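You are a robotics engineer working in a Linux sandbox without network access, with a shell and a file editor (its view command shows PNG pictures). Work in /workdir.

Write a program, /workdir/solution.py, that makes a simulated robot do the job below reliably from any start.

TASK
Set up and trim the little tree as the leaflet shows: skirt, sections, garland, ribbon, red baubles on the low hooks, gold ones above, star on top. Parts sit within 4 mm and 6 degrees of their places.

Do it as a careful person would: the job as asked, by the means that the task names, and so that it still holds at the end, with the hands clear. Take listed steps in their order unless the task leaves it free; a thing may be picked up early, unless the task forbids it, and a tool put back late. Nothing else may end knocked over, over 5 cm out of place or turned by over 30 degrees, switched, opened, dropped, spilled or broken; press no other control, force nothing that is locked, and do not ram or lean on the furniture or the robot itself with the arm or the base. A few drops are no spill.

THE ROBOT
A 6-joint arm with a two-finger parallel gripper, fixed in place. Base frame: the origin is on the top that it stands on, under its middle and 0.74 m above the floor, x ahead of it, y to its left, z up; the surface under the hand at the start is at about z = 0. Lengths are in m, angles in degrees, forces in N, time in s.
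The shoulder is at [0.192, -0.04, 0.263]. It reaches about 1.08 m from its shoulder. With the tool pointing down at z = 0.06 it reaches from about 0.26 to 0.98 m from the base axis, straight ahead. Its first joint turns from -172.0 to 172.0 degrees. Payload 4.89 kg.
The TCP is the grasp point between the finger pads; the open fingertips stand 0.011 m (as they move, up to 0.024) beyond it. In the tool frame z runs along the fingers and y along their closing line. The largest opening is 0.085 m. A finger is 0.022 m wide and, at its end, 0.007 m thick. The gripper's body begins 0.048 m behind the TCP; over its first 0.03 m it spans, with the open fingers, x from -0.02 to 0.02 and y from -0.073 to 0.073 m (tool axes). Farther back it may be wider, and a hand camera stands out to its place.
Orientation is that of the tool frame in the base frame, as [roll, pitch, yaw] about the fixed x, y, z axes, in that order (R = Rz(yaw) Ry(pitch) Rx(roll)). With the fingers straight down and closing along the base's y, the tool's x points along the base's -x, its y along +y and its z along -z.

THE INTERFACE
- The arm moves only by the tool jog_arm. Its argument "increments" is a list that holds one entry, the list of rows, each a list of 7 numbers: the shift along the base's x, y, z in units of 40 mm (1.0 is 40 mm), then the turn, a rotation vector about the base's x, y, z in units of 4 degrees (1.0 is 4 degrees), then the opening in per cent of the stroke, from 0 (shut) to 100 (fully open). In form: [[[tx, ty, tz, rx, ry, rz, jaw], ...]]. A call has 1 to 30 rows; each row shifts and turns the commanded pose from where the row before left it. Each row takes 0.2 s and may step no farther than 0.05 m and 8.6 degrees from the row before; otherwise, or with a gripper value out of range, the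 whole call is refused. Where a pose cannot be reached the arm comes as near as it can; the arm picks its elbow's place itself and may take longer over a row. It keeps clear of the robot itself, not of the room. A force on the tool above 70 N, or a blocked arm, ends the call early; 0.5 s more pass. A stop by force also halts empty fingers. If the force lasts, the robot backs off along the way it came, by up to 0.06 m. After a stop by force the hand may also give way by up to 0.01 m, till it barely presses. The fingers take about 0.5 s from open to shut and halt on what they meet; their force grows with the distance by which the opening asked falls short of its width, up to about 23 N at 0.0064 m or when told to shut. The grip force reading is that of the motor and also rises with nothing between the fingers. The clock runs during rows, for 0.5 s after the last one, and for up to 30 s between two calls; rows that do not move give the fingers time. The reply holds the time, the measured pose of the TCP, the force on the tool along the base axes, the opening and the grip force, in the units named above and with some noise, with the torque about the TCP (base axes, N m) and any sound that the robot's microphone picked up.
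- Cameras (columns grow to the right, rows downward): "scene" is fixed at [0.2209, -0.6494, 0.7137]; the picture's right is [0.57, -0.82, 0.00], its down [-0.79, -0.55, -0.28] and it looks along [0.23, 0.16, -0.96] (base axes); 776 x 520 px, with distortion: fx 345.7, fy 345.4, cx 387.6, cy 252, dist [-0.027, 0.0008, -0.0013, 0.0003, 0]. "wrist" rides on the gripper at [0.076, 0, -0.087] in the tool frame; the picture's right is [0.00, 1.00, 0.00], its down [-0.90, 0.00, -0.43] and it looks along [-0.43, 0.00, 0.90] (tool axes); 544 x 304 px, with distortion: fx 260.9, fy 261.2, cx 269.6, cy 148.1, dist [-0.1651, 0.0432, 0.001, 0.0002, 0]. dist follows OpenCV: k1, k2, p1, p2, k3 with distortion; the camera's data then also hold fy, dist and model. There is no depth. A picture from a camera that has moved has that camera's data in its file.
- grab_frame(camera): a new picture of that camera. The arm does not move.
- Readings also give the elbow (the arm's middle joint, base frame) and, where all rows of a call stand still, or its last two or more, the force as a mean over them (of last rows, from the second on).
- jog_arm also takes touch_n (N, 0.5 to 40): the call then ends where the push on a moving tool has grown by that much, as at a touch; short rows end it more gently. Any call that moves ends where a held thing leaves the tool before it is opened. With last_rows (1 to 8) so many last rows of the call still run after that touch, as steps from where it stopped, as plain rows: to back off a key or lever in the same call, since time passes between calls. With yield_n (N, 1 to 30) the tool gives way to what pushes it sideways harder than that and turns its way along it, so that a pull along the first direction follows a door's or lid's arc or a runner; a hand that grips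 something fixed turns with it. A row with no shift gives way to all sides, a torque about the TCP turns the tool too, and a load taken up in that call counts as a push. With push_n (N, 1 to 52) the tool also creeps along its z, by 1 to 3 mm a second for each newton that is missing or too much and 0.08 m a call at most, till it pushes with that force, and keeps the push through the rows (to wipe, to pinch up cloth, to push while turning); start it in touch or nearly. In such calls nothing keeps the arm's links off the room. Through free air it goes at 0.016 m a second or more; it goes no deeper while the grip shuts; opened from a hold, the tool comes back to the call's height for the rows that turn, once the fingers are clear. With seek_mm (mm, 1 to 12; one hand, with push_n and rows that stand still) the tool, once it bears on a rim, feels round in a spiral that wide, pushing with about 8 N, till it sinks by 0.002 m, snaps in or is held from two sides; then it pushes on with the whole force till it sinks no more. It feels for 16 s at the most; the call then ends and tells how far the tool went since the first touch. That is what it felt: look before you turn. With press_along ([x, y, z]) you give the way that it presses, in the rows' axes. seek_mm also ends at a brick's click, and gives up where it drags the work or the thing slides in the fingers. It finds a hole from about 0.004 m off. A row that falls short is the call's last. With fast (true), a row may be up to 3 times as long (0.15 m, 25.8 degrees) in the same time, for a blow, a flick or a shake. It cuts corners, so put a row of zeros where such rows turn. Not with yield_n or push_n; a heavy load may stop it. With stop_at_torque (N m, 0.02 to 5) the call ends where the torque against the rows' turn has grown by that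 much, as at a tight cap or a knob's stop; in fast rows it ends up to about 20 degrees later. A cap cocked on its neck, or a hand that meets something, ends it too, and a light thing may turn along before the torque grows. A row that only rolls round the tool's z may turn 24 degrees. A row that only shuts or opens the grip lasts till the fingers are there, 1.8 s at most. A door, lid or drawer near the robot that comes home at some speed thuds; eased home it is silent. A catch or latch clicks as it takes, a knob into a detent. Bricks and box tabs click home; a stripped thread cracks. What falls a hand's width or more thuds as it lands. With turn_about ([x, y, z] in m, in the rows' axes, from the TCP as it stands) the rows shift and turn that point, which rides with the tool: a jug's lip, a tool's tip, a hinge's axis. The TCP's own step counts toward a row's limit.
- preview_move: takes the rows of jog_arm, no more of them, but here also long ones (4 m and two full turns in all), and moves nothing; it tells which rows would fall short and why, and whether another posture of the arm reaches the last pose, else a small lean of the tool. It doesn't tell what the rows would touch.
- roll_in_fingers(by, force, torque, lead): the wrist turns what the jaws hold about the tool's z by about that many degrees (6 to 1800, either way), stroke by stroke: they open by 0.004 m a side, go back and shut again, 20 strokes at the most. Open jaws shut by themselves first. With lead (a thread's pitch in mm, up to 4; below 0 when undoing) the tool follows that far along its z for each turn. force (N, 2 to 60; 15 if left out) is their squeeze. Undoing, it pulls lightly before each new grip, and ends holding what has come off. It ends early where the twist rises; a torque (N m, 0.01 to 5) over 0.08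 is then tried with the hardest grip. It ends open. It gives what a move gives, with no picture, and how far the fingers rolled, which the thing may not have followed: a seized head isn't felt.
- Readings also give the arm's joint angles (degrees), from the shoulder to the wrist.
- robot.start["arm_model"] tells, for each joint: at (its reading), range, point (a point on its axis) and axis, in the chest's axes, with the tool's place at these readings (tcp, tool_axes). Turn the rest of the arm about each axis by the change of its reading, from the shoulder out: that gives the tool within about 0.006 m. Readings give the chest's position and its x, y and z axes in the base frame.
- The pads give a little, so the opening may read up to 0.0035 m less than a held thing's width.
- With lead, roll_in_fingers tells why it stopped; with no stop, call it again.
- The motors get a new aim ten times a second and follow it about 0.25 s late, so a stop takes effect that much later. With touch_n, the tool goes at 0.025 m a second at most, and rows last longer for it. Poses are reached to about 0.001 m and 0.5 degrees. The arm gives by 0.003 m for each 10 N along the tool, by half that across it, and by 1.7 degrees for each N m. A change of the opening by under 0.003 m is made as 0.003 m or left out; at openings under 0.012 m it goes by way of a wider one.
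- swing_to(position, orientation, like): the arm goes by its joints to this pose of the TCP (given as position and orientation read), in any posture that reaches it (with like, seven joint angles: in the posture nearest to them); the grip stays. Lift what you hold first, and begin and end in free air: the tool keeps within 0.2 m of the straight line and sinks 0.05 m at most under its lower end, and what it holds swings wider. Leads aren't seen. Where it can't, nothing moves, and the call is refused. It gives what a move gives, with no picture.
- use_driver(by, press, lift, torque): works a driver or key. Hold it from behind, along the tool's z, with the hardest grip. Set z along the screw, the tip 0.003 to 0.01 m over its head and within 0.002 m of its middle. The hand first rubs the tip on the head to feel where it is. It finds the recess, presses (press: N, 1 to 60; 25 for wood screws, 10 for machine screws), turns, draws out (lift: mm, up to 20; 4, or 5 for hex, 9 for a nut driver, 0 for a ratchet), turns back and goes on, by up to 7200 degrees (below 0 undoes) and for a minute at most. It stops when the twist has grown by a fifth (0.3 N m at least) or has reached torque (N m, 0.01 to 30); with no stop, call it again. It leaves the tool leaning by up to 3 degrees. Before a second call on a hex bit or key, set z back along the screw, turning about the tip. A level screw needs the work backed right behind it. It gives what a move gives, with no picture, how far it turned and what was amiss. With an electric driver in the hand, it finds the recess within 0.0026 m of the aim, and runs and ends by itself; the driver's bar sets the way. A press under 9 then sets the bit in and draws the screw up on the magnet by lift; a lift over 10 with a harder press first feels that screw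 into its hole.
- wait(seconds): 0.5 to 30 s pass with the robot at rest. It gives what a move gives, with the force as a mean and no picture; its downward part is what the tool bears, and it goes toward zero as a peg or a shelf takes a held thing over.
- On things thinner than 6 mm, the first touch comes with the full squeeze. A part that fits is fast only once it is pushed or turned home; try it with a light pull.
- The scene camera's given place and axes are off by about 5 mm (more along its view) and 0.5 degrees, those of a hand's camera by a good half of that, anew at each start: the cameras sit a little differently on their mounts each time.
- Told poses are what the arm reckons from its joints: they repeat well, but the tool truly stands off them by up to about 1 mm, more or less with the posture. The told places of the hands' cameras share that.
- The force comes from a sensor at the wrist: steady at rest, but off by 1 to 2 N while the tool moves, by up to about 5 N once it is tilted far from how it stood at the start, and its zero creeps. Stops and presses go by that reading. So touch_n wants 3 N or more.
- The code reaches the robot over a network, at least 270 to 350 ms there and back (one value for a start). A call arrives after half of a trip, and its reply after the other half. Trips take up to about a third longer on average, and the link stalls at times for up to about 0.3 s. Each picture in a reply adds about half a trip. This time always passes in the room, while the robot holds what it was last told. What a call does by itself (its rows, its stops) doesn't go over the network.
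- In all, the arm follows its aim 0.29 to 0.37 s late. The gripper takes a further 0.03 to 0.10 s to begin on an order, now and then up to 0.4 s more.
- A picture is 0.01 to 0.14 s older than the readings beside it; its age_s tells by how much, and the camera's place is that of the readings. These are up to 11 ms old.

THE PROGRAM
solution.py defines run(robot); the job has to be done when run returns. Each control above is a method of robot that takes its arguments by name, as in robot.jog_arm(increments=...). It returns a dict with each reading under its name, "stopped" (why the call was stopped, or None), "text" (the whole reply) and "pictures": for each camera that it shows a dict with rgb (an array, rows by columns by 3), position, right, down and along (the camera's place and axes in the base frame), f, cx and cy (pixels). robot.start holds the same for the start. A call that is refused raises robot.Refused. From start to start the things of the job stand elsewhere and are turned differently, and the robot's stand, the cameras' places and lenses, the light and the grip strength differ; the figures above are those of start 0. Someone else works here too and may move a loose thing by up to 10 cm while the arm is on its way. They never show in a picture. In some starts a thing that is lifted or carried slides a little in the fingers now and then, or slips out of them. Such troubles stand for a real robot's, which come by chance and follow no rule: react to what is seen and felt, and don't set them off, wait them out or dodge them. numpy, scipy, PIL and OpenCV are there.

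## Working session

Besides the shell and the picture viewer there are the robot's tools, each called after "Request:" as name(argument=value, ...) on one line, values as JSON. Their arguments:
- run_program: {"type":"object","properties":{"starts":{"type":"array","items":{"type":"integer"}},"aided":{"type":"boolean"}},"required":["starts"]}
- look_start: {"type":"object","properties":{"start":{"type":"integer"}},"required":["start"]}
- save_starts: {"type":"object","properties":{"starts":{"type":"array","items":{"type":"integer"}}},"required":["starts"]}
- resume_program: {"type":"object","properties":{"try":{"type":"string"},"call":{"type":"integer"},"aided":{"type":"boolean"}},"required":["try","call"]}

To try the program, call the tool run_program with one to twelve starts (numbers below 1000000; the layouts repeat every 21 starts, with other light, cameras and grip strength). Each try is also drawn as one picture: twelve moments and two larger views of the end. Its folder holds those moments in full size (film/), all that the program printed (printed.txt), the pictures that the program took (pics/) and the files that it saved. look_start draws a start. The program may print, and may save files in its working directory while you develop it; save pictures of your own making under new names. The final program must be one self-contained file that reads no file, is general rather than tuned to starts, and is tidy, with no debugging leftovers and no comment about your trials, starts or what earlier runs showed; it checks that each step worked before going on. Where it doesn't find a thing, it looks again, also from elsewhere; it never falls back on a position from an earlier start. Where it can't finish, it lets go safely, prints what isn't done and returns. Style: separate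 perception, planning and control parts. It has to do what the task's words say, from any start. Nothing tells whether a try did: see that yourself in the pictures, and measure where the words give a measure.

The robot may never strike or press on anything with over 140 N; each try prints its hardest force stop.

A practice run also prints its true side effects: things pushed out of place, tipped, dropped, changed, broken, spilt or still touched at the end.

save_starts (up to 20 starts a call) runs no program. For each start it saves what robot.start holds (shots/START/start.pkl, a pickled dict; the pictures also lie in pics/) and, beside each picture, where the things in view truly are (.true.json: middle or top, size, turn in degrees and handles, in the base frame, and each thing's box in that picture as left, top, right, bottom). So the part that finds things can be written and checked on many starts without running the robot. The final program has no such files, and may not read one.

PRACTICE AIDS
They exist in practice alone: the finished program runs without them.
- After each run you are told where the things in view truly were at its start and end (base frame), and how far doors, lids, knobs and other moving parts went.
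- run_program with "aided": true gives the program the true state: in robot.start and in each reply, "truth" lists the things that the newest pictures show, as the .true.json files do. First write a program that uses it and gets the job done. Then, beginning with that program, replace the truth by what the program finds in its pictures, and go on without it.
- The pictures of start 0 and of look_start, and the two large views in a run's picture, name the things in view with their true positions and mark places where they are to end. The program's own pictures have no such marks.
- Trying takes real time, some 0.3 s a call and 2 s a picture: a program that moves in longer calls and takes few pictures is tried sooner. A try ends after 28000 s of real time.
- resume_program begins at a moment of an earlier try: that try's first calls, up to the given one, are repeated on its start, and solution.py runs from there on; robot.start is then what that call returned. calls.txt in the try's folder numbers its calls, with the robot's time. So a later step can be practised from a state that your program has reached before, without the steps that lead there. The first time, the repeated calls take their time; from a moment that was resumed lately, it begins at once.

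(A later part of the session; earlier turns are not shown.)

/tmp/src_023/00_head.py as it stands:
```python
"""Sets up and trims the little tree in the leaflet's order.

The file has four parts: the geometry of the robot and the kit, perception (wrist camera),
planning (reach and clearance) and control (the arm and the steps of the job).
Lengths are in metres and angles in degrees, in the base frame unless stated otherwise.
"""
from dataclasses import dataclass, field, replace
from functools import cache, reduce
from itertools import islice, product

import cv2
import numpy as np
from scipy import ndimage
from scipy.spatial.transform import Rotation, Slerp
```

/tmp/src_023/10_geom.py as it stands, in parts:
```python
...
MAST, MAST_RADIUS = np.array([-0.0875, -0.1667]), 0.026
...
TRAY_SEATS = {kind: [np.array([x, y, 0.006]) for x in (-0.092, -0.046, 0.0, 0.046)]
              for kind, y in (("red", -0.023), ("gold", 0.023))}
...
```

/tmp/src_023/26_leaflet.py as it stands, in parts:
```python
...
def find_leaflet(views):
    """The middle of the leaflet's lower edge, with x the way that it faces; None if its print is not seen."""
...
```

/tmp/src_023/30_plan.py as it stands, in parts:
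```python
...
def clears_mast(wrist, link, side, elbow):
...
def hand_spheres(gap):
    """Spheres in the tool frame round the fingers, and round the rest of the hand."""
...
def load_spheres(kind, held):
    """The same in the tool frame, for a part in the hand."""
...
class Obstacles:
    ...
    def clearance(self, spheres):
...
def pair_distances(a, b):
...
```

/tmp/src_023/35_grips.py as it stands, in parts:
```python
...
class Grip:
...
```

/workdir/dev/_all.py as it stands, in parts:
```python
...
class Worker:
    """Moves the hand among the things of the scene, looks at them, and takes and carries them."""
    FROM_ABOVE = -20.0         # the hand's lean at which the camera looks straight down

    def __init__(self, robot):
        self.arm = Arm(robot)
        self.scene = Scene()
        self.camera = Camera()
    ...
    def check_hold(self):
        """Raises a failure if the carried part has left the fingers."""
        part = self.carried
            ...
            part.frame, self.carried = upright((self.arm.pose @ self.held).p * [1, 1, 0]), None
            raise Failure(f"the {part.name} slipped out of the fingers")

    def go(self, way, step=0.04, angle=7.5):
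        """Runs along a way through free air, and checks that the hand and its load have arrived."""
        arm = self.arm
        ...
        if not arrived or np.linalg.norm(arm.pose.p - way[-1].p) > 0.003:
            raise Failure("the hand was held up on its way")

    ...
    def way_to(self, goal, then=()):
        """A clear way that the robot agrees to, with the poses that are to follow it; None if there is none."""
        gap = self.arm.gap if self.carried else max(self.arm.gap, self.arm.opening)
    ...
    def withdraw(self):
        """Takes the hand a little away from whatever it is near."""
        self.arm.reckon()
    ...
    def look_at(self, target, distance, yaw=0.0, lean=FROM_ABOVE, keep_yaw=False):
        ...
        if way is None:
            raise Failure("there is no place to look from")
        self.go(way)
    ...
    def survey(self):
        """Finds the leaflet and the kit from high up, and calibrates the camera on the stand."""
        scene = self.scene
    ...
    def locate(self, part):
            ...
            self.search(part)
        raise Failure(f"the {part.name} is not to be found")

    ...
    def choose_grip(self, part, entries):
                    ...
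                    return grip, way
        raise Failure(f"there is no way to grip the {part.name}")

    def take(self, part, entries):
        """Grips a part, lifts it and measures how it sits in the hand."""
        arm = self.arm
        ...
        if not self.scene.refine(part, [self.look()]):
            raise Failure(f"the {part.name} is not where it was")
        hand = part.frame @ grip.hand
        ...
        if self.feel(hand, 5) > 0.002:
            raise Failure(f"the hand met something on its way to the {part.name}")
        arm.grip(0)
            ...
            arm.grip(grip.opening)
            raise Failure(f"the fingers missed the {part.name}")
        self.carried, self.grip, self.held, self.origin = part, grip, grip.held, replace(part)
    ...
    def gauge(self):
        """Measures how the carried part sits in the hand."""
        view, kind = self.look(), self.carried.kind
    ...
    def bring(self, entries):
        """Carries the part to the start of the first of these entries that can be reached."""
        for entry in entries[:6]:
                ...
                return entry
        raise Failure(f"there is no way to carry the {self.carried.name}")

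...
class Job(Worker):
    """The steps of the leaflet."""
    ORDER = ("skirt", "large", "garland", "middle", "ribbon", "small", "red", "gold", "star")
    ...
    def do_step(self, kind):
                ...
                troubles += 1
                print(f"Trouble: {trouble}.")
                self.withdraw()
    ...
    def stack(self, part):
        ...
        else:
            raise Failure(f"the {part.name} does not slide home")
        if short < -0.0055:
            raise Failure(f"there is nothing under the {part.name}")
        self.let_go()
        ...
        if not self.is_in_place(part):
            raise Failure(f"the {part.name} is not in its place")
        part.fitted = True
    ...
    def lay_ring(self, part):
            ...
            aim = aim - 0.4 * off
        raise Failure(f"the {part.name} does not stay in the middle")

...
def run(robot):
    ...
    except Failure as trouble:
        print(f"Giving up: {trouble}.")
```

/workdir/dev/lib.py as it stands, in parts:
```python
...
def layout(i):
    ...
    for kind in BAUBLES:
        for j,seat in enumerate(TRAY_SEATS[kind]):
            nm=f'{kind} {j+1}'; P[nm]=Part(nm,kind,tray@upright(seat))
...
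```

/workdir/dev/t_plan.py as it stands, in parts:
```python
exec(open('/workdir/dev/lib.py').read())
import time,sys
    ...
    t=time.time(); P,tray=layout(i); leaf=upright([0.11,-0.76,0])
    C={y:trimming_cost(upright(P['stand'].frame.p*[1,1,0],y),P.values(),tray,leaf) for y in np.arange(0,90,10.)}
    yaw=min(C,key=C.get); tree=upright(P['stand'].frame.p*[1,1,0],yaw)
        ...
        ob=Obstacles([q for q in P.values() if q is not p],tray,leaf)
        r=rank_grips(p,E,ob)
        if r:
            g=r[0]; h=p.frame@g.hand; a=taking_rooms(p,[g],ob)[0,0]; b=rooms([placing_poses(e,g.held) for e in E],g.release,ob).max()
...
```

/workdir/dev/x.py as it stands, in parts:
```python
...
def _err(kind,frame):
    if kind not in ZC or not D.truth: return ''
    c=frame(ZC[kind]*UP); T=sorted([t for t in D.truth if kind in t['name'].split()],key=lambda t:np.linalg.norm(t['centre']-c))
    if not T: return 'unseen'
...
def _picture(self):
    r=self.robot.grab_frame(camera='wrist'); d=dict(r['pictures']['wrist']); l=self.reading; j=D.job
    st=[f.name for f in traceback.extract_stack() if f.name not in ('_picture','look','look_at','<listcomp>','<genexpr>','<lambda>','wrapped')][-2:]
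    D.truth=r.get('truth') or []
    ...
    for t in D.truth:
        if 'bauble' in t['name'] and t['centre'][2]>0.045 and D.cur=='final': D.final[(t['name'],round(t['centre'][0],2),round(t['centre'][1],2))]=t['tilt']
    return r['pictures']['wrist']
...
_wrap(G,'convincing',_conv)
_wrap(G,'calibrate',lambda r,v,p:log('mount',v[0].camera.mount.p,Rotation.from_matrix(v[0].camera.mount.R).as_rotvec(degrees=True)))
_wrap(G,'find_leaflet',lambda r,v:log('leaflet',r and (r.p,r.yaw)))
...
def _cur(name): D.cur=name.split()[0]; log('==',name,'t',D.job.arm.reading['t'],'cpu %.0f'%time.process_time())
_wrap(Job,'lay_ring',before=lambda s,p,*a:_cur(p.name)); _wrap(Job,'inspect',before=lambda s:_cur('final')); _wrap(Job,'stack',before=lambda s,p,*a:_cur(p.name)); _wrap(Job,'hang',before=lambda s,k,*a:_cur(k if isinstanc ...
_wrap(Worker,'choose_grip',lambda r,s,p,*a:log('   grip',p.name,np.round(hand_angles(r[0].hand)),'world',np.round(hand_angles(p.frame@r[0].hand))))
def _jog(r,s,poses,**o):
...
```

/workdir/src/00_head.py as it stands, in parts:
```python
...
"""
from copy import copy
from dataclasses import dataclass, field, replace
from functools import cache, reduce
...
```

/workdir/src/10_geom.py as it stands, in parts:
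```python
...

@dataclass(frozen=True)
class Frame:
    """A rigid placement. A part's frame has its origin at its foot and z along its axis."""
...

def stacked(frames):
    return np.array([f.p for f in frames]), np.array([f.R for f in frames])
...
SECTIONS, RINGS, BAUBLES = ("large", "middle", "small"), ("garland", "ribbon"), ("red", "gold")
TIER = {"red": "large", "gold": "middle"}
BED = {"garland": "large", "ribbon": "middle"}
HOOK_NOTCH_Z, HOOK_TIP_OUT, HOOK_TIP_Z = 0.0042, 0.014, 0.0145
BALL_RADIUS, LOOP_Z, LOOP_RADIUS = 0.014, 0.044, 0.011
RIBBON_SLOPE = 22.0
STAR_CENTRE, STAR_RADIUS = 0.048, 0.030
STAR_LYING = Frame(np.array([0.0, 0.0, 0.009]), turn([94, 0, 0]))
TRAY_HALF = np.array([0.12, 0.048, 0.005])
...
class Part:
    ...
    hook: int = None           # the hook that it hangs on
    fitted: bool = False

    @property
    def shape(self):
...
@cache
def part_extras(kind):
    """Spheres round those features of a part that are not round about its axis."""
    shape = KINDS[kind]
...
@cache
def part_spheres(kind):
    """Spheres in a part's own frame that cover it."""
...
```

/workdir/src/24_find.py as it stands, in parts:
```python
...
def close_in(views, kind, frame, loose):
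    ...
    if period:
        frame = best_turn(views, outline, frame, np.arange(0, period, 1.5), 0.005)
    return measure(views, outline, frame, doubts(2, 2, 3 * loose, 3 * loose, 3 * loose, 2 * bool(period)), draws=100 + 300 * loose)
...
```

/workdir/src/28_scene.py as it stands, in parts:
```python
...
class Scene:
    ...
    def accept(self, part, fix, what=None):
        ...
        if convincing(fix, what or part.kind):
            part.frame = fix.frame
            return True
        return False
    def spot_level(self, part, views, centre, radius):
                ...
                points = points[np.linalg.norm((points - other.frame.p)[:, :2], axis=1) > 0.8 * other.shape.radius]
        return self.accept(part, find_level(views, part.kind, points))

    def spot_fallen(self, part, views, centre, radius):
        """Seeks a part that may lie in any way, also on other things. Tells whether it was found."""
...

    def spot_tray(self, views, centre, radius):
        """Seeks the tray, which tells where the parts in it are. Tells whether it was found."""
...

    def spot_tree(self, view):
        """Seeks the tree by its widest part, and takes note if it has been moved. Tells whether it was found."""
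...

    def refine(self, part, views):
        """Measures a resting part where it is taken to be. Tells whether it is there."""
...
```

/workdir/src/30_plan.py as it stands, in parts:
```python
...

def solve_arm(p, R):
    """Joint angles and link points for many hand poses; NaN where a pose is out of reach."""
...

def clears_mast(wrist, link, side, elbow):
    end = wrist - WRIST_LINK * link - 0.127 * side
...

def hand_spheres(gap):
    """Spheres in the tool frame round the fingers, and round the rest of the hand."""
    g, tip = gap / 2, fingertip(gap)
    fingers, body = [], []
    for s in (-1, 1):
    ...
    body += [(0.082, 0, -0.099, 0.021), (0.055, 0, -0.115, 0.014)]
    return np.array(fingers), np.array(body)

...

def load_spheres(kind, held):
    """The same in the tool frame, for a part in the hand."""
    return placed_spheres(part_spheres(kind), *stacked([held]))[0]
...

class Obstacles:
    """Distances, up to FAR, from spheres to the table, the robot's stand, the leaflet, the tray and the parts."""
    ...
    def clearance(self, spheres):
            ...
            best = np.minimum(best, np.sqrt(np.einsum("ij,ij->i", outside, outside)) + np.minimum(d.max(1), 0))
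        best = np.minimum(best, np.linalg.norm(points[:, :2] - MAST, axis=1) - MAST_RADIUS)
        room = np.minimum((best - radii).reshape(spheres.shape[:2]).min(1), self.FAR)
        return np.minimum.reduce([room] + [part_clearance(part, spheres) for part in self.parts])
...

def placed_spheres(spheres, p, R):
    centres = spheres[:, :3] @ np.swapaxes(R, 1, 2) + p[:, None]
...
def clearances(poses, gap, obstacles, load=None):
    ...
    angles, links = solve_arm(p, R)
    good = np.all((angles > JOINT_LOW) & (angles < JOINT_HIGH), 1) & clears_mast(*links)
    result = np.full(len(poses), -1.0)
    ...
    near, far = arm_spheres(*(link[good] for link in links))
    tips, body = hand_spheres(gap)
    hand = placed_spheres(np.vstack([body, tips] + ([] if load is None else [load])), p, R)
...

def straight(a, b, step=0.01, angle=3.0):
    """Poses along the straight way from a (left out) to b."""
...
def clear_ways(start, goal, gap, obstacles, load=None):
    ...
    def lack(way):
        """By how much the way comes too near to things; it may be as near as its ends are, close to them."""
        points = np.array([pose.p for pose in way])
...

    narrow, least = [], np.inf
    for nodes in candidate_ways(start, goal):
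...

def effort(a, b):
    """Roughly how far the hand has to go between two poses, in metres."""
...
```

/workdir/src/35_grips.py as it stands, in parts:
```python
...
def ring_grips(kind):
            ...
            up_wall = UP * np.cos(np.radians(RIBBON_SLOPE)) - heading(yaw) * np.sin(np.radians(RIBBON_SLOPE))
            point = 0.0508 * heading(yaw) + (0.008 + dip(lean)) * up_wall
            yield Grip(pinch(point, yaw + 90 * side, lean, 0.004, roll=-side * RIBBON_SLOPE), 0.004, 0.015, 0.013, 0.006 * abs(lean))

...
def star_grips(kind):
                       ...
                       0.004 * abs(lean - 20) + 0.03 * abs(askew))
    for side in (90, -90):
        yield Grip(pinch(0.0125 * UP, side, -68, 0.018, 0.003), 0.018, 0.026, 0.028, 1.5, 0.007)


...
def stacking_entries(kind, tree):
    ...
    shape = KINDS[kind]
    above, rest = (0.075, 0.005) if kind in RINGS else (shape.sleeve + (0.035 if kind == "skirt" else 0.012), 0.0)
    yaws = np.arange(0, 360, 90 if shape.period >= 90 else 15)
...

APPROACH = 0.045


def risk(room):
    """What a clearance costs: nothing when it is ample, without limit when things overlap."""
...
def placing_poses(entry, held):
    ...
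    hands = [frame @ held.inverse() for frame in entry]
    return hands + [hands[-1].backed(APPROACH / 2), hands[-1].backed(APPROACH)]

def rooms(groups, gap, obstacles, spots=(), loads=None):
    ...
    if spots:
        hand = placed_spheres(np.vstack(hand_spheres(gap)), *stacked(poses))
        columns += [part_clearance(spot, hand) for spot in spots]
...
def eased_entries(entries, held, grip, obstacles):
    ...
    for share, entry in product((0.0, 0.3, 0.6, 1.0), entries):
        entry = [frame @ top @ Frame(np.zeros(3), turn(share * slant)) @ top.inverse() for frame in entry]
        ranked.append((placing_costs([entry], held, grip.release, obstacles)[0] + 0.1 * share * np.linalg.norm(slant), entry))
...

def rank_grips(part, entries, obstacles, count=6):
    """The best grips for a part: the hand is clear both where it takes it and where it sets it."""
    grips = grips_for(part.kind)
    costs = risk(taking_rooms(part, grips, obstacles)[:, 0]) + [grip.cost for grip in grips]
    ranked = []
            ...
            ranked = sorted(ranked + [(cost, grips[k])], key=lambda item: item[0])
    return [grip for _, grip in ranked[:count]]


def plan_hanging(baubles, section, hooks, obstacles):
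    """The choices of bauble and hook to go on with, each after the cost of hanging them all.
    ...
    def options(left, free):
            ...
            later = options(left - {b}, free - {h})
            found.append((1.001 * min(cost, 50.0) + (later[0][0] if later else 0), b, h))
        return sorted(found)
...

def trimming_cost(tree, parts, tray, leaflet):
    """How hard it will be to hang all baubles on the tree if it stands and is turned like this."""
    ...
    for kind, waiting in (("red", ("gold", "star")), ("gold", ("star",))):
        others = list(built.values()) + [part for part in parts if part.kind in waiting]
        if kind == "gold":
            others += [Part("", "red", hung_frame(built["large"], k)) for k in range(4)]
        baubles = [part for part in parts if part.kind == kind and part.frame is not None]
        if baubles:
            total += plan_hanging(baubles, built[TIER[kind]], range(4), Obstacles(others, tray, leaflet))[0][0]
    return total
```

```bash
cd /workdir && python3 - <<'E'
import re
def sub(path, old, new, count=1):
    s=open(path).read()
    assert s.count(old)>=1, (path, old)
    open(path,'w').write(s.replace(old,new,count))
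def cut(path, start, end, new=''):
    s=open(path).read(); a=s.index(start); b=s.index(end,a) if end else len(s)
    open(path,'w').write(s[:a]+new+s[b:])
P='src/30_plan.py'
cut(P,'def clears_mast','def hand_spheres','''def clears_mast(p, wrist, link, side, elbow):
    """Whether the arm keeps as far from the mast on its stand as the robot demands."""
    knee = wrist - WRIST_LINK * link
    end = knee - 0.127 * side
    guards = [(p, 0.16), (end + (elbow - end) / 6, 0.105), (elbow + (end - elbow) / 6, 0.091)]
    guards += [(knee - along * side, 0.076) for along in (0.0, 0.075, 0.15)]
    return np.all([np.linalg.norm(point[:, :2] - MAST, axis=1) > keep for point, keep in guards], 0)


''')
sub(P,'''    """Spheres in the tool frame round the fingers, and round the rest of the hand."""
    g, tip = gap / 2, fingertip(gap)
    fingers, body = [], []''','''    """Spheres in the tool frame that cover the fingers, the gripper's body and the camera."""
    g, tip = gap / 2, fingertip(gap)
    fingers, body = [], []''')
sub(P,'    return np.array(fingers), np.array(body)','    return np.array(fingers + body)')
cut(P,'def part_spheres','def load_spheres')
sub(P,'"""The same in the tool frame, for a part in the hand."""','"""Spheres in the tool frame that cover a part in the hand."""')
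cut(P,'@cache\ndef part_extras','class Obstacles')
sub(P,'        best = np.minimum(best, np.linalg.norm(points[:, :2] - MAST, axis=1) - MAST_RADIUS)\n','')
cut(P,'def stacked','def placed_spheres')
sub(P,'clears_mast(*links)','clears_mast(p, *links)')
cut(P,'    tips, body = hand_spheres(gap)','def straight','''    hand = placed_spheres(np.vstack([hand_spheres(gap)] + ([] if load is None else [load])), p, R)
    column = np.broadcast_to([[*SHOULDER[:2], z, 0.075] for z in (0.12, 0.17, 0.22, 0.28)], (len(p), 4, 4))
    own = np.concatenate([far, column], 1)
    to_self = pair_distances(hand[..., :3], own[..., :3]) - hand[..., 3:] - own[:, None, :, 3]
    room = np.minimum.reduce([obstacles.clearance(hand), (hand[..., 2] - hand[..., 3]).min(1) - obstacles.ground,
                              obstacles.clearance(np.concatenate([near, far], 1)) - 0.01])
    result[good] = np.where(to_self.min((1, 2)) > 0.015, room, -1)
    return result


''')
cut(P,'        """By how much the way comes too near','    narrow, least','''        """The share of the wanted room that the way lacks. Close to its ends it may be as near to things as they are."""
        points = np.array([pose.p for pose in way])
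        wanted = np.minimum(*[max(room, -0.01) - 0.002 + 0.12 * np.linalg.norm(points - end.p, axis=1)
                              for room, end in zip(ends, (start, goal))]).clip(max=0.025)
        room = clearances(way, gap, obstacles, load)
        return np.inf if np.any(room < np.minimum(wanted, 0)) else np.max((wanted - room) / np.maximum(wanted, 0.004))

''')
sub(P,'def effort(a, b):','''def unhidden(poses, target, obstacles):
    """Those hand poses from which nothing hides the target from the camera."""
    lines = np.array([pose(CAMERA_AT) - target for pose in poses]).reshape(-1, 1, 3)
    points = target + unit(lines) * np.arange(0.03, 0.2, 0.01)[:, None]
    rooms = obstacles.clearance(np.concatenate([points, np.zeros_like(points[..., :1])], -1))
    return [pose for pose, room in zip(poses, rooms) if room > 0.012]


def checking_views(part, axis):
    """Target, distance, yaw and lean of the views in which a part on the tree can be checked."""
    if part.kind in BAUBLES:
        outward = bearing(part.frame.p - axis)
        return [(part.frame(0.06 * UP), 0.26, outward, 30)] + [(part.middle, 0.2, outward + side, 25) for side in (25, -25)]
    if part.kind == "star":
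        return [(part.middle, 0.22, part.frame.yaw + side, 30) for side in (90, 270, 60, 240)]
    if part.kind == "small":
        return [(part.frame(0.03 * UP), 0.3, yaw, 30) for yaw in (180, 90, 0, -90)]
    return [(part.frame.p, 0.2 + 1.1 * part.shape.radius, 90 * k, FROM_ABOVE + 12 * k) for k in range(4)]


def effort(a, b):''')
sub(P,'def solve_arm','''FROM_ABOVE = -20.0         # the hand's lean at which the camera looks straight down
APPROACH, EXIT = 0.045, 0.065      # how far the hand goes straight before a grip and after it lets go


def solve_arm''')

G='src/35_grips.py'
sub(G,'@dataclass(frozen=True)\nclass Grip','@dataclass(frozen=True, eq=False)\nclass Grip')
sub(G,'''            point = 0.0508 * heading(yaw) + (0.008 + dip(lean)) * up_wall
''','''            point = 0.0508 * heading(yaw) + (0.0095 + dip(lean)) * up_wall - 0.00015 * lean * heading(yaw + 90 * side)
''')
sub(G,'''    for side in (90, -90):
        yield Grip(pinch(0.0125 * UP, side, -68, 0.018, 0.003), 0.018, 0.026, 0.028, 1.5, 0.007)
''','''    for lean, side in product((-68, 68, -80, 80), (90, -90)):
        yield Grip(pinch(0.0118 * UP, side, lean, 0.018, 0.003), 0.018, 0.026, 0.028, 1.5, 0.007)


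@cache
def spare_grips():
    """By a bauble's ball from any side, to set it down where it is easier to take."""
    return [Grip(pinch(BALL_RADIUS * UP, yaw, lean, 0.028, 0.005), 0.028, 0.0345, 0.037, 0.0)
            for lean, yaw in product(range(-135, 136, 15), range(0, 360, 15))]
''')
sub(G,'(0.075, 0.005) if kind in RINGS','(0.075, 0.005 + 0.002 * (kind == "ribbon")) if kind in RINGS')
sub(G,'''APPROACH = 0.045


''','''def resting_entries(pockets, places):
    """Ways of a bauble down into these pockets, upright, and on to these places of the table, lying."""
    lying = Frame(BALL_RADIUS * UP, turn([104, 0, 0])) @ Frame(-BALL_RADIUS * UP)
    frames = [upright(pocket, yaw) for pocket in pockets for yaw in range(0, 360, 30)]
    frames += [upright(place, yaw) @ lying @ turned(spin(side)) for place in places for yaw in range(0, 360, 90) for side in (0, 180)]
    return [[frame.raised(0.03), frame.raised(0.002)] for frame in frames]


def pushing_ways(point, direction, run_up, obstacles):
    """Clear ways on which the side of the shut fingers comes down and then pushes along a direction up to a point."""
    for roll, side in product((0, 20, -20, 35, -35, 50, -50), (1, -1)):
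        hand = hand_pose(point - 0.011 * direction, bearing(side * direction), 0.0, roll).backed(fingertip(0.0))
        start = hand.shifted(-run_up * direction)
        way = [start.backed(APPROACH), start.backed(APPROACH / 2), start, hand]
        if clearances(way[:-1], 0.0, obstacles).min() > 0.001:
            yield way


''')
sub(G,'hands + [hands[-1].backed(APPROACH / 2), hands[-1].backed(APPROACH)]','hands + [hands[-1].backed(EXIT * k / 3) for k in (1, 2, 3)]')
sub(G,'np.vstack(hand_spheres(gap))','hand_spheres(gap)')
sub(G,'Frame(np.zeros(3), turn(share * slant))','turned(turn(share * slant))')
sub(G,'''def rank_grips(part, entries, obstacles, count=6):
    """The best grips for a part: the hand is clear both where it takes it and where it sets it."""
    grips = grips_for(part.kind)
''','''def rank_grips(part, grips, entries, obstacles, count):
    """The best grips for a part, each after its cost: the hand is clear both where it takes it and where it sets it."""
''')
sub(G,'    return [grip for _, grip in ranked[:count]]\n','''    return ranked[:count]


def handier_entries(part, rests, entries, obstacles):
    """Those resting entries after which a bauble is easiest to take for one of the hanging entries."""
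    grips = grips_for(part.kind)
    later = np.array([grip.cost + placing_costs(entries, grip.held, grip.release, obstacles).min() for grip in grips])
    costs = np.array([np.min(later + risk(taking_rooms(replace(part, frame=rest[-1]), grips, obstacles)[:, 0])) for rest in rests])
    return [rest for rest, cost in zip(rests, costs) if np.isfinite(cost) and cost < costs.min() + 1.0]
''')
sub(G,'min(cost, 50.0)','min(cost, SHIFTING_COST if np.isfinite(risk(hanging[h][:, present].min(1)).min()) else 50.0)')
sub(G,'def plan_hanging','''SHIFTING_COST = 5.0        # of setting a bauble down elsewhere before it can be hung


def plan_hanging''')

Q='src/10_geom.py'
sub(Q,'''    fitted: bool = False
''','''    fitted: bool = False
    astray: bool = False       # it may be some way off its frame, and lie in any way
''')
sub(Q,'RIBBON_SLOPE = 22.0\n','''RIBBON_SLOPE = 22.0
RING_RIM = {"garland": (0.069, 0.003), "ribbon": (0.0489, 0.007)}      # radius and height at which a fingertip can push it
''')
sub('src/00_head.py','from copy import copy\n','from collections import Counter\nfrom contextlib import suppress\nfrom copy import copy\n')

F='src/24_find.py'
sub(F,'np.arange(0, period, 1.5), 0.005)','np.arange(0, period, 1.5), 0.0125)')
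S='src/28_scene.py'
sub(S,'''            part.frame = fix.frame
            return True''','''            part.frame, part.astray = fix.frame, False
            return True''')
sub(S,'''        return self.accept(part, find_level(views, part.kind, points))
''','''        unmoved = part.frame and close_in(views, part.kind, part.frame, False)
        return self.accept(part, best_of(filter(None, [unmoved, find_level(views, part.kind, points)])))
''')
cut(S,'    def spot_tree','    def refine','''    def spot_tree(self, view, slack):
        """Seeks the tree by its widest part. If it has been moved by more than slack, notes it and tells so."""
        tree = [part for part in self.parts.values() if part.fitted]
        widest = max(tree, key=lambda part: part.shape.radius)
        fix = best_of(filter(None, [close_in([view], widest.kind, widest.frame, False),
                                    find_level([view], widest.kind, table_grid(widest.frame.p, 0.13, 0.006))]))
        shift = (fix.frame.p - self.parts["stand"].frame.p) * [1, 1, 0]
        if not convincing(fix, widest.kind) or np.linalg.norm(shift) < slack:
            return False
        for part in tree:
            part.frame = part.frame.shifted(shift)
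        return True

''')
E
cat > src/50_worker.py <<'E'


class Worker:
    """Moves the hand among the things of the scene, looks at them, and takes and carries them."""

    def __init__(self, robot):
        self.arm = Arm(robot)
        self.scene = Scene()
        self.camera = Camera()
        self.ground = 0.0      # nothing is planned below this height
        self.carried = None    # the part in the hand
        self.grip = self.held = self.origin = None     # how it was gripped, how it sits now, and where it rested before
        self.spent = set()     # pairs of part and grip that have failed

    # --- Moving ---

    def obstacles(self, *without):
        parts = [part for part in self.scene.parts.values() if part is not self.carried and part not in without]
        return Obstacles(parts, self.scene.tray, self.scene.leaflet, self.ground)

    @property
    def load(self):
        return self.carried and load_spheres(self.carried.kind, self.held)

    def check_hold(self):
        """Raises a failure if the carried part has left the fingers."""
        part = self.carried
        if part and self.arm.gap < 0.002:
            part.frame, part.astray, self.carried = upright((self.arm.pose @ self.held).p * [1, 1, 0]), True, None
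            raise Failure(f"the {part.name} slipped out of the fingers")

    def go(self, way, step=0.04, angle=7.5):
        """Runs along a way through free air, and checks that the hand and its load have arrived."""
        arm = self.arm
        arrived = arm.follow(way, step, angle)
        if not arrived or np.linalg.norm(arm.pose.p - way[-1].p) > 0.0012:
            arm.rest()
        arm.reckon()
        self.check_hold()
        if not arrived or np.linalg.norm(arm.pose.p - way[-1].p) > 0.003:
            raise Failure("the hand was held up on its way")

    def feel(self, pose, force, step=0.0015):
        """Creeps to a pose. If it meets something, tells how far short of the pose the hand is then."""
        met = self.arm.feel(pose, force, step)
        self.check_hold()
        return met * float(np.linalg.norm(self.arm.pose.p - pose.p))

    def way_to(self, goal, then=()):
        """A clear way that the robot agrees to, with the poses that are to follow it; None if there is none."""
        gap = self.arm.gap if self.carried else max(self.arm.gap, self.arm.opening)
        ways = clear_ways(self.arm.pose, goal, gap, self.obstacles(), self.load)
        return next((way for way in islice(ways, 5) if self.arm.can_follow(way, then)), None)

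    def withdraw(self):
        """Takes the hand a little away from whatever it is near."""
        self.arm.reckon()
        pose = self.arm.pose
        ways = [straight(pose, end, 0.005) for end in (pose.raised(0.04), pose.backed(0.04), pose.backed(0.03).raised(0.02))]
        best = max(ways, key=lambda way: np.minimum(clearances(way, self.arm.gap, self.obstacles(), self.load), 0.01).mean())
        self.feel(best[-1], 10, 0.005)
        self.arm.reckon()

    def push(self, point, direction, distance):
        """Pushes a light thing, by about this distance, with the side of the shut fingers till they are at the point."""
        self.arm.opening = 0.0
        for stroke in pushing_ways(point, direction, distance + 0.008, self.obstacles()):
            way = self.way_to(stroke[0], stroke[1:])
            if way:
                self.go(way)
                if not self.feel(stroke[-2], 5, 0.003):
                    self.feel(stroke[-1], 6, 0.0007)
                return self.go(stroke[-2::-1], 0.006, 5)
        raise Failure("there is no room to push")

    # --- Looking ---

    def look(self):
        return View(self.arm.picture(), self.arm.pose, self.arm.gap, self.camera)

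    def look_from(self, poses):
        way = next(filter(None, map(self.way_to, poses[:24:3])), None)
        if way is None:
            raise Failure("there is no place to look from")
        self.go(way)
        return self.look()

    def look_at(self, target, distance, yaw=0.0, lean=FROM_ABOVE, keep_yaw=False):
        loose_yaw = None if keep_yaw else self.arm.pose.yaw
        return self.look_from(viewing_poses(np.array(target), distance, yaw, lean, self.obstacles(), loose_yaw))

    def look_twice(self, part, distance):
        """Two views of a loose part, from well apart, in which nothing hides it if that can be helped."""
        poses = viewing_poses(part.middle, distance, 0.0, FROM_ABOVE, self.obstacles(), self.arm.pose.yaw)
        poses = unhidden(poses, part.middle, self.obstacles(part)) + poses
        first = self.look_from(poses)
        return [first, self.look_from([pose for pose in poses if np.linalg.norm(pose(CAMERA_AT) - first.eye.p) > 0.55 * distance])]

    def overview(self, yaw, x=0.33):
        return [self.look_at([x, y, 0], 0.48, yaw, -10, True) for y in (-0.8, -0.45, -0.1)]

    def survey(self):
        """Finds the leaflet and the kit from high up, and calibrates the camera on the stand."""
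        scene, stand = self.scene, self.scene.parts["stand"]
        self.go([self.arm.pose.raised(max(0.0, 0.37 - self.arm.pose.p[2]))])
        self.ground = LEAFLET_HEIGHT * np.cos(np.radians(LEAFLET_LEAN)) - 0.02
        for yaw, x in ((180, 0.33), (90, 0.25), (-90, 0.4)):
            views = self.overview(yaw, x)
            if scene.spot_kit(views):
                break
        for sideways in ((-0.55, -0.75), (-0.9, -0.7, -0.5), (-0.6, -0.4, -0.2)):
            scene.leaflet = scene.leaflet or find_leaflet([self.look_at([0.05, y, 0.08], 0.5, 0, 15, True) for y in sideways])
        if scene.leaflet is None or any(part.frame is None for part in scene.parts.values()):
            raise Failure("the leaflet or some of the kit is not to be seen")
        self.ground = 0.0
        for _ in range(3):
            close = [self.look_at(stand.frame.p, 0.25, yaw, 0, True) for yaw in (0, 90, 180, -120)]
            if calibrate([(stand, close)] + [(part, views) for part in scene.of_kind("skirt", "garland")]) > LEAST_SHARE["stand"]:
                stand.fitted = True
                scene.spot_kit(views)
                return
            self.locate(stand)
        raise Failure("the stand cannot be measured")

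    def locate(self, part):
        """Measures a loose part from close by. Where it is no longer in its place, it is sought further afield."""
        for _ in range(4):
            before = part.middle
            if not self.sight(part):
                self.search(part)
            elif np.linalg.norm(part.middle - before) < 0.02:
                return
        raise Failure(f"the {part.name} cannot be made out")

    def sight(self, part):
        """Looks for a loose part about where it was. Tells whether it was found."""
        scene, before = self.scene, part.middle
        distance = 0.17 if part.kind in TRINKETS else 0.2 + 1.1 * part.shape.radius
        if part.seat is not None:
            if not scene.spot_tray([self.look_at(scene.tray.p, 0.26)], scene.tray.p, 0.13):
                return False
            if part.astray and np.linalg.norm(part.middle - before) < 0.005:
                views = self.look_twice(part, distance)
                if not scene.refine(part, views):
                    part.seat = None
                    return scene.spot_fallen(part, views, before, 0.13)
            return True
        if part.frame.on_table and not part.astray and part.kind not in TRINKETS:
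            if scene.spot_level(part, [self.look_at(part.frame.p, distance)], before, 0.13):
                return True
        return scene.spot_fallen(part, self.look_twice(part, distance), before, 0.13, closely=True)

    def search(self, part):
        """Seeks a loose part, or the tray that it is in: round its last place, under the tree and all over the table."""
        scene, foot = self.scene, self.scene.parts["stand"].frame.p

        def spot(views, *where):
            return scene.spot_tray(views, *where) if part.seat is not None else scene.spot_fallen(part, views, *where)

        if spot(self.look_twice(part, 0.4), part.middle, 0.25):
            return
        for yaw in range(0, 360, 90) if part.kind in TRINKETS else ():
            if spot([self.look_at(foot + 0.08 * heading(yaw), 0.3, yaw + side, 30) for side in (-25, 25)], foot, 0.25):
                return
        if not any(spot(self.overview(yaw), *EVERYWHERE) for yaw in (180, 90)):
            raise Failure(f"the {part.name} is not to be found")

    # --- Handling ---

    def choose_grip(self, part, grips, entries):
        """A grip with which the part can be taken, carried and set in its place, and the way to it; None if there is none."""
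        obstacles = self.obstacles(part)
        grips = [grip for grip in grips if (part, grip) not in self.spent] or grips
        for _, grip in rank_grips(part, grips, entries, obstacles, 10):
            hand = part.frame @ grip.hand
            taking = [hand] + leaving_poses(part.kind, hand)
            self.arm.opening = grip.opening
            way = self.way_to(hand.backed(APPROACH), taking)
            for entry in rank_entries(entries, grip.held, grip.release, obstacles, hand)[:3 * bool(way)]:
                placing = placing_poses(entry, grip.held)
                carrying = next(clear_ways(taking[-1], placing[0], grip.width, obstacles, load_spheres(part.kind, grip.held)), None)
                if carrying and self.arm.can_follow(way + taking + carrying, placing):
                    return grip, way
        return None

    def take(self, part, choice):
        """Grips a part, lifts it and measures how it sits in the hand."""
        if choice is None:
            raise Failure(f"there is no way to grip the {part.name}")
        arm, (grip, way) = self.arm, choice
        try:
            self.go(way)
            short = self.close_on(part, grip)
        except Failure:
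            part.astray = True
            self.spent.add((part, grip))
            raise
        self.carried, self.grip, self.held, self.origin = part, grip, grip.held.shifted([0, 0, short]), part.frame
        part.seat = None
        self.go(leaving_poses(part.kind, arm.aim), 0.01)
        self.gauge()

    def close_on(self, part, grip):
        """Looks once more, goes in and shuts the fingers. Tells how far short of the planned grip they are."""
        if not self.scene.refine(part, [self.look()]):
            raise Failure(f"the {part.name} is not where it was")
        hand = part.frame @ grip.hand
        self.go([hand.backed(0.02)], 0.02, 5)
        short = self.feel(hand, 5)
        if short > 0.005:
            raise Failure(f"the hand met something on its way to the {part.name}")
        self.arm.grip(0)
        if abs(self.arm.gap - grip.width) > 0.003 or self.arm.gap < 0.002:
            self.arm.grip(grip.opening)
            raise Failure(f"the fingers missed the {part.name}")
        return short

    def gauge(self):
        """Measures how the carried part sits in the hand."""
        part = self.carried
        if abs(self.arm.gap - self.grip.width) > 0.006:
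            raise Failure(f"the {part.name} has shifted in the fingers")
        view = self.look()
        near, far = (measure_held(view, part.kind, self.held, wider) for wider in (1.0, 3.0))
        fix = far if far.hits > 2 * near.hits + 2 else near
        if convincing(fix, part.kind):
            self.held = fix.frame

    def hand_for(self, frame):
        return frame @ self.held.inverse()

    def bring(self, entries):
        """Carries the part to the start of the first of these entries that can be reached."""
        for entry in entries[:6]:
            placing = placing_poses(entry, self.held)
            way = self.way_to(placing[0], placing[1:])
            if way:
                self.go(way)
                self.gauge()
                return entry
        raise Failure(f"there is no way to carry the {self.carried.name}")

    def fetch(self, part, grips, entries):
        """Takes a part and brings it to the best of these entries."""
        self.take(part, self.choose_grip(part, grips, entries))
        return self.bring(rank_entries(entries, self.held, self.grip.release, self.obstacles(), self.arm.pose))

    def let_go(self, sink=0.0):
        """Opens the fingers and draws them back. With sink, they first loosen and let the part slide that far down."""
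        part, arm = self.carried, self.arm
        self.check_hold()
        part.frame, part.astray, self.carried = arm.pose @ self.held, True, None
        if sink:
            arm.grip(self.grip.width + 0.003)
            self.feel(arm.aim.raised(-sink), 5)
        arm.grip(self.grip.release)
        self.go([arm.aim.backed(EXIT)], 0.008, 5)

    def put_back(self):
        """Sets the carried part down where it was taken or, if there is no way there, under the hand."""
        above = self.origin.raised(0.03)
        way = self.way_to(self.hand_for(above)) or self.way_to(above @ self.grip.hand)
        if way:
            self.go(way)
        self.feel(self.arm.pose.raised(-self.arm.pose.p[2]), 5)
        self.let_go()
E
cat > src/55_job.py <<'E'


class Job(Worker):
    """The steps of the leaflet."""
    ORDER = ("stand", "skirt", "large", "garland", "middle", "ribbon", "small", "red", "gold", "star")
    RING_SLACK = 0.002         # a ring that lies further off the trunk's axis is pushed to the middle
    HOOK_SLACK = 2.5           # a middle section that is turned further from the large one is turned back

    @property
    def tree(self):
        """The foot of the tree, turned like the large section."""
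        return upright(self.scene.parts["stand"].frame.p * [1, 1, 0], self.scene.parts["large"].frame.yaw)

    def next_kind(self):
        return next((kind for kind in self.ORDER if not all(part.fitted for part in self.scene.of_kind(kind))), None)

    def build(self):
        """Works through the steps, taking each up again after a trouble."""
        tries, troubled = Counter(), False
        while kind := self.next_kind():
            tries[kind] += 1
            if tries[kind] > 4 + 3 * len(self.scene.of_kind(kind)):
                raise Failure("the same step keeps failing")
            try:
                if troubled:
                    self.free_hand()
                    self.check_tree()
                self.fit(kind)
                troubled = False
            except Failure as trouble:
                print(f"Trouble: {trouble}.")
                troubled = True

    def fit(self, kind):
        part = self.scene.of_kind(kind)[0]
        if kind == "stand":
            self.survey()
        elif kind in BAUBLES:
            self.hang(kind)
        elif kind in RINGS:
            self.lay_ring(part)
        elif kind == "star":
            self.check_baubles()
            self.align_hooks()
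            self.stack(part)
        else:
            self.stack(part)

    def free_hand(self):
        self.withdraw()
        if self.carried:
            self.put_back()

    def stand_back(self):
        """Leaves the hand empty and well clear of the tree."""
        with suppress(Failure):
            self.free_hand()
        if self.scene.parts["stand"].fitted:
            with suppress(Failure):
                self.look_at(self.tree(0.2 * UP), 0.45, 90, 20)

    # --- Checks ---

    def check_tree(self):
        """Takes note if the tree has been moved."""
        if self.scene.parts["stand"].fitted and self.scene.spot_tree(self.look_at(self.tree(0.1 * UP), 0.4), 0.003):
            self.scene.spot_tree(self.look_at(self.tree(0.05 * UP), 0.25), 0.0)

    def check_place(self, part, view=None):
        """Makes sure that a part is in its place on the tree, in a view at hand or else from several sides."""
        part.fitted = (view is not None and self.scene.confirm(part, view)) or any(
            self.scene.confirm(part, view := self.look_at(*stance)) for stance in checking_views(part, self.tree.p))
        if not part.fitted:
            part.astray, part.hook = True, None
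            raise Failure(f"the {part.name} is not in its place")
        return view

    def check_baubles(self):
        view = None
        for part in sorted(self.scene.of_kind(*BAUBLES), key=lambda part: (round(
                bearing(self.tree.inverse()(part.frame.p)) / 90) % 4, part.frame.p[2])):
            view = self.check_place(part, view)

    def measure_hooks(self, section, view):
        """Measures how a section on the tree is turned, and with it the places of its baubles."""
        self.check_place(section, view)
        for part in self.scene.of_kind(*BAUBLES):
            if part.fitted and TIER[part.kind] == section.kind:
                part.frame = hung_frame(section, part.hook)

    # --- Steps ---

    def bring_to_tree(self, part):
        scene, tree = self.scene, self.tree
        self.locate(part)
        if part.kind == "large":
            tree = min((upright(tree.p, yaw) for yaw in np.arange(0, 90, 10.0)),
                       key=lambda tree: trimming_cost(tree, scene.of_kind(*TRINKETS), scene.tray, scene.leaflet))
        if part.frame.on_table:
            scene.places.append(part.frame.p)
        return self.fetch(part, grips_for(part.kind), stacking_entries(part.kind, tree))

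    def stack(self, part):
        """Slides a part on to the peg of the one below. Where it meets the peg's top, it is tried a little aside."""
        entry, hover = self.bring_to_tree(part), part.shape.sleeve + 0.004
        self.go([self.hand_for(entry[0])], 0.005, 5)
        for shift in [np.zeros(3), *(0.004 * heading(np.arange(0, 360, 60)))]:
            seated = self.hand_for(entry[-1]).shifted(shift)
            self.go([seated.raised(hover)], 0.005, 5)
            short = self.feel(seated.raised(-0.007), 12) - 0.007
            if -0.0055 < short < 0.013:
                break
            self.go([Frame(self.arm.pose.p + (hover - short) * UP, seated.R)], 0.005, 5)
            if short < 0:
                raise Failure(f"there is nothing under the {part.name}")
        else:
            raise Failure(f"the {part.name} does not slide home")
        self.let_go(self.grip.sink + short * (short > 0.003))
        part.frame = upright(self.tree(part.shape.seat * UP), part.frame.yaw)
        self.check_place(part)

    def lay_ring(self, part):
        """Lays a ring round the trunk, and pushes it to the middle if it has settled aside."""
        entry = self.bring_to_tree(part)
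        seated = self.hand_for(entry[-1])
        self.go([self.hand_for(entry[0]), seated.raised(0.01)], 0.01, 5)
        self.feel(seated, 4)
        self.let_go()
        part.frame = upright(self.tree(part.shape.seat * UP), part.frame.yaw)
        radius, height = RING_RIM[part.kind]
        off = self.ring_offset(part)
        for _ in range(3):
            if np.linalg.norm(off) > self.RING_SLACK:
                self.push(self.tree.p + radius * unit(off) + (part.shape.seat + height) * UP, -unit(off), np.linalg.norm(off))
                off = self.ring_offset(part)
        if np.linalg.norm(off) > 0.0035:
            raise Failure(f"the {part.name} does not stay in the middle")
        part.fitted = True

    def ring_offset(self, part):
        """How far a ring lies off the tree's axis, as seen from opposite sides."""
        for yaws in ((0, 180), (90, -90)):
            views = [self.look_at(part.frame.p, 0.16 + part.shape.radius, yaw, 0, True) for yaw in yaws]
            if self.scene.confirm(part, *views):
                return (part.middle - self.tree.p) * [1, 1, 0]
        part.astray = True
        raise Failure(f"the {part.name} is not in its place")

    def hang(self, kind):
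        """Hangs one more bauble of a kind. One that cannot be taken the right way is first set down elsewhere."""
        scene, section = self.scene, self.scene.parts[TIER[kind]]
        loose = [part for part in scene.of_kind(kind) if not part.fitted]
        for part in loose:
            if part.astray:
                self.locate(part)
        free = [k for k in range(4) if k not in [part.hook for part in scene.of_kind(kind)]]
        _, part, hook = plan_hanging(loose, section, free, self.obstacles(*loose))[0]
        notch, outward = hook_notch(section, hook)
        self.measure_hooks(section, self.look_at(notch, 0.22, bearing(outward), 5))
        self.locate(part)
        entries = hanging_entries(section, hook)
        choice = self.choose_grip(part, grips_for(kind), entries)
        if choice is None:
            return self.shift(part, entries)
        self.take(part, choice)
        entry = self.bring(eased_entries(entries, self.held, self.grip, self.obstacles()))
        self.go([self.hand_for(frame) for frame in entry], 0.004)
        self.let_go()
        part.frame, part.hook = hung_frame(section, hook), hook
        self.check_place(part, self.look())

    def shift(self, part, entries):
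        """Sets a bauble down where it can be taken for one of these entries."""
        scene = self.scene
        pockets = [scene.tray(pocket) for pocket in free_pockets([other for other in scene.in_pockets if other is not part])]
        rests = handier_entries(part, resting_entries(pockets, scene.places), entries, self.obstacles(part))
        if not rests:
            raise Failure(f"there is no way to hang the {part.name}")
        rest = self.fetch(part, spare_grips(), rests)
        self.go([self.hand_for(rest[0])], 0.005, 5)
        self.feel(self.hand_for(rest[-1].raised(-0.004)), 4)
        self.let_go()

    def align_hooks(self):
        """Turns the middle section by one of its hooks till these stand over those of the large one."""
        large, middle = self.scene.parts["large"], self.scene.parts["middle"]
        for pushes in range(4):
            view = self.look_at(middle.frame.p, 0.36)
            for section in (large, middle):
                self.measure_hooks(section, view)
            off = wrap(middle.frame.yaw - large.frame.yaw, 90)
            if abs(off) < self.HOOK_SLACK or pushes == 3:
                return
            yaw = large.frame.yaw + 90 * round((45 - large.frame.yaw) / 90)
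            radius, direction = middle.shape.hook + 0.012, heading(yaw - 90 * np.sign(off))
            self.push(middle.frame.p + radius * heading(yaw) + 0.005 * UP - 0.0013 * direction, direction, radius * np.radians(abs(off)))


def run(robot):
    job = Job(robot)
    try:
        job.build()
    except Failure as trouble:
        print(f"Giving up: {trouble}.")
    job.stand_back()
    undone = [part.name for part in job.scene.parts.values() if not part.fitted]
    print("Not in place: " + ", ".join(undone) + "." if undone else "The tree is set up and trimmed.")
E
python3 - <<'E'
def sub(path, old, new, count=1):
    s=open(path).read()
    assert s.count(old)>=1, (path, old)
    open(path,'w').write(s.replace(old,new,count))
def cut(path, start, end, new=''):
    s=open(path).read(); a=s.index(start); b=s.index(end,a) if end else len(s)
    open(path,'w').write(s[:a]+new+s[b:])
import os; os.chdir('/workdir')
sub('src/10_geom.py','TIER = {','TRINKETS = BAUBLES + ("star",)\nTIER = {')
sub('src/10_geom.py','BED = {"garland": "large", "ribbon": "middle"}\n','')
S='src/28_scene.py'
cut(S,'    def spot_fallen','    def spot_tray','''    def spot_kit(self, views):
        """Seeks the loose parts, which stand on the table, and the tray. Tells whether all of them are known now."""
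        for part in self.parts.values():
            if not part.fitted and part.kind not in TRINKETS:
                self.spot_level(part, views, *(EVERYWHERE if part.frame is None else (part.frame.p, 0.03)))
        self.spot_tray(views, *EVERYWHERE)
        return all(part.frame is not None for part in self.parts.values())

    def spot_fallen(self, part, views, centre, radius, closely=False):
        """Seeks a part that may lie in any way, also on other things. Tells whether it was found.

        Which way a bauble's loop points is made out only in views taken closely.
        """
        points = table_grid(centre * [1, 1, 0], radius, 0.004 if part.kind in TRINKETS else 0.006)
        relief = Relief(self.others(part), self.tray)
        views = [view.without(other for other in self.others(part) if other.kind in BAUBLES) for view in views]
        if part.kind in BAUBLES:
            if not self.accept(part, find_ball(views, part.kind, points, relief), "ball"):
                return False
            part.astray = True
            return not closely or np.linalg.norm(part.middle - centre) > 0.02 or self.accept(part, find_loop(views, part.middle), "loop")
        if part.kind == "star":
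            return self.accept(part, find_star(views, points, relief), "fallen star")
        level = find_level(views, part.kind, points)
        fixes = [find_propped(views, part.kind, points, relief)] if radius < 0.3 else []
        if level:
            fixes += [replace(level, hits=1.2 * level.hits), close_in(views, part.kind, level.frame, True)]
        return self.accept(part, best_of(filter(None, fixes)))

''')
sub('src/50_worker.py','return scene.spot_fallen(part, views, before, 0.13)\n','return scene.spot_fallen(part, views, before, 0.13, closely=True)\n')
sub('src/35_grips.py','''def trimming_cost(tree, parts, tray, leaflet):''','''def trimming_cost(tree, trinkets, tray, leaflet):''')
sub('src/35_grips.py','[part for part in parts if part.kind in waiting]','[part for part in trinkets if part.kind in waiting]')
sub('src/35_grips.py','''        baubles = [part for part in parts if part.kind == kind and part.frame is not None]
        if baubles:
            total += plan''','''        baubles = [part for part in trinkets if part.kind == kind]
        total += plan''')
sub('dev/lib.py','''        for j,seat in enumerate(TRAY_SEATS[kind]):''','''        for j,seat in enumerate(POCKETS[4*(kind=='gold'):][:4]):''')
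sub('dev/t_plan.py','''        r=rank_grips(p,E,ob)
''','''        r=[g for _,g in rank_grips(p,grips_for(p.kind),E,ob,1)]
''')
sub('dev/t_plan.py','P.values(),tray,leaf) for y','[p for p in P.values() if p.kind in TRINKETS],tray,leaf) for y')
E
dev/mk.sh && (time python3 dev/t_plan.py 0 1 2 3 4 5 6 7 8 9 &  python3 dev/t_plan.py 10 11 12 13 14 15 16 17 18 19; wait)
```

```text
10 yaw 10.0 [22 22 23 23 22 22 67 67 67]|gar 24/-0 2,3|rib 47/-41/30 5,5|sta 12/-30 7,9
0 yaw 40.0 [21 21 20 21 19 19 20 21 21]|gar 9/-0 2,3|rib 92/-41/30 5,5|sta 180/15 7,9
11 yaw 0.0 [20 21 21 22 21 21 21 21 20]|gar 18/-0 2,3|rib 140/-41/-30 5,5|sta -0/-15 7,9
1 yaw 70.0 [20 20 21 22 21 20 67 20 20]|gar 16/-0 2,3|rib 121/-41/30 5,5|sta 0/-30 7,9
12 yaw 80.0 [22 22 22 22 22 22 22 21 21]|gar 18/-0 2,3|rib 30/41/30 5,5|sta -20/55 7,9
2 yaw 0.0 [23 25 26 26 25 26 70 25 24]|gar 15/-0 2,3|rib -28/41/30 5,5|r1 105/33 2,6|g1 90/-26 1,9|sta -0/-55 7,9
13 yaw 40.0 [ 67  24  24  24  23  69 114  67  67]|gar 6/-0 2,3|rib 134/-41/30 5,5|r1 135/-49 3,0|r4 -105/26 4,2|sta -20/55 7,9
3 yaw 50.0 [68 68 23 68 23 23 68 67 67]|gar 17/-0 2,3|rib 43/41/30 5,5|r2 105/26 4,2|r3 105/26 4,2|sta -0/-45 7,9
14 yaw 10.0 [26 26 27 26 28 27 71 71 71]|gar 11/-0 2,3|rib 123/-41/-30 5,5|r1 NONE|g1 90/26 -3,9|sta 180/15 7,9
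4 yaw 70.0 [22 22 22 22 22 22 22 22 22]|gar 18/-0 2,3|rib 133/-41/30 5,5|g4 90/-65 -1,15|sta -168/15 7,9
15 yaw 10.0 [21 21 21 22 22 21 21 21 21]|gar -1/-0 2,3|rib 74/-41/30 5,5|sta 12/-65 6,9
5 yaw 80.0 [21 21 21 22 21 21 21 21 20]|gar 15/-0 2,3|rib 164/-41/-30 5,5|r1 75/26 4,2|sta 0/-30 7,9
16 yaw 80.0 [20 20 21 21 21 20 21 20 20]|gar 12/-0 2,3|rib 126/-41/-30 5,5|r1 90/33 1,11|sta -168/45 7,9
6 yaw 0.0 [23 24 24 24 24 24 24 24 23]|gar 16/-0 2,3|rib 159/-41/-30 5,5|g4 NONE|sta -0/-15 7,9
17 yaw 0.0 [19 21 21 21 19 20 20 20 20]|gar 19/-0 2,3|rib 159/-41/-30 5,5|sta -0/-15 7,9
7 yaw 80.0 [21 21 21 21 21 21 21 21 21]|gar 4/-0 2,3|rib 47/41/30 5,5|sta 90/-68 1,9
18 yaw 0.0 [20 21 21 22 21 21 21 20 20]|gar 17/-0 2,3|rib 164/-41/-30 5,5|sta 180/15 7,9
8 yaw 10.0 [23 23 25 25 24 24 69 69 69]|gar 15/-0 2,3|rib 124/-41/-30 5,5|r1 105/-26 4,2|g4 -120/41 1,5|sta -20/55 7,9
9 yaw 0.0 [23 24 25 25 24 69 70 69 68]|gar 16/-0 2,3|rib 159/-41/-30 5,5|r1 NONE|g1 -60/49 2,7|sta 90/-68 1,9
19 yaw 80.0 [27 28 27 72 28 27 71 72 27]|gar -58/-0 2,3|rib 175/-41/-30 5,5|r1 NONE|r2 -45/49 3,2|g1 NONE|sta 90/-68 1,9
real	4m33.870s
user	4m31.167s
sys	0m0.796s
```

```bash
cd /workdir && python3 - <<'E'
def sub(path, old, new, count=1):
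    s=open(path).read()
    assert s.count(old)>=1, (path, old)
    open(path,'w').write(s.replace(old,new,count))
sub('src/35_grips.py','SHIFTING_COST = 5.0','SHIFTING_COST = 7.0')
X='dev/x.py'
sub(X,"lambda r,v,p:log('mount',v[0].camera.mount.p,Rotation.from_matrix(v[0].camera.mount.R).as_rotvec(degrees=True))","lambda r,s:log('mount',D.job.camera.mount.p,Rotation.from_matrix(D.job.camera.mount.R).as_rotvec(degrees=True),'share %.2f'%r,_err('stand',s[0][0].frame))")
sub(X,"_wrap(Job,'lay_ring',before=lambda s,p,*a:_cur(p.name)); _wrap(Job,'inspect',before=lambda s:_cur('final')); _wrap(Job,'stack',before=lambda s,p,*a:_cur(p.name)); _wrap(Job,'hang',before=lambda s,k,*a:_cur(k if isinstance(k,str) else k.name))",
"_wrap(Job,'fit',before=lambda s,k:_cur(k)); _wrap(Job,'stand_back',before=lambda s:_cur('final')); _wrap(Job,'shift',before=lambda s,p,e:log('NOTE shift',p.name))\n_wrap(Job,'ring_offset',lambda r,s,p:log('   ring off',np.round(1000*r,1)))\n_wrap(Worker,'push',before=lambda s,p,d,l:log('NOTE push',D.cur,'%.1f'%(1000*l)))\n_wrap(Worker,'check_hold',before=lambda s:s.carried and s.arm.gap<0.002 and log('NOTE slip at',s.arm.pose.p,'from',s.origin.p))")
sub(X,"log('   grip',p.name,","log('   grip',p.name,'None') if r is None else log('   grip',p.name,")
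sub(X,"'look','look_at',","'look','look_at','look_from',")
sub(X,"    if kind not in ZC or not D.truth: return ''\n","""    if kind=='fallen star': kind='star'
    if kind in ('ball','loop') and D.truth:
        c=frame(0.028*UP); t=min([t for t in D.truth if 'mini' in t['name']] or D.truth,key=lambda t:np.linalg.norm(t['centre']-c))
        return 'err %.0f %.0f %.0f tilt %.0f/%.0f'%(*(1000*(c-t['centre'])),frame.tilt,t['tilt'])
    if kind not in ZC or not D.truth: return ''
""")
sub(X,"D.cur=='final'","D.cur in ('star','final')")
sub('dev/sum.sh','PRINT|','PRINT|NOTE|')
E
dev/mk.sh dev/x.py; python3 -m pyflakes solution.py 2>/dev/null | head
```

```text
(no output)
```

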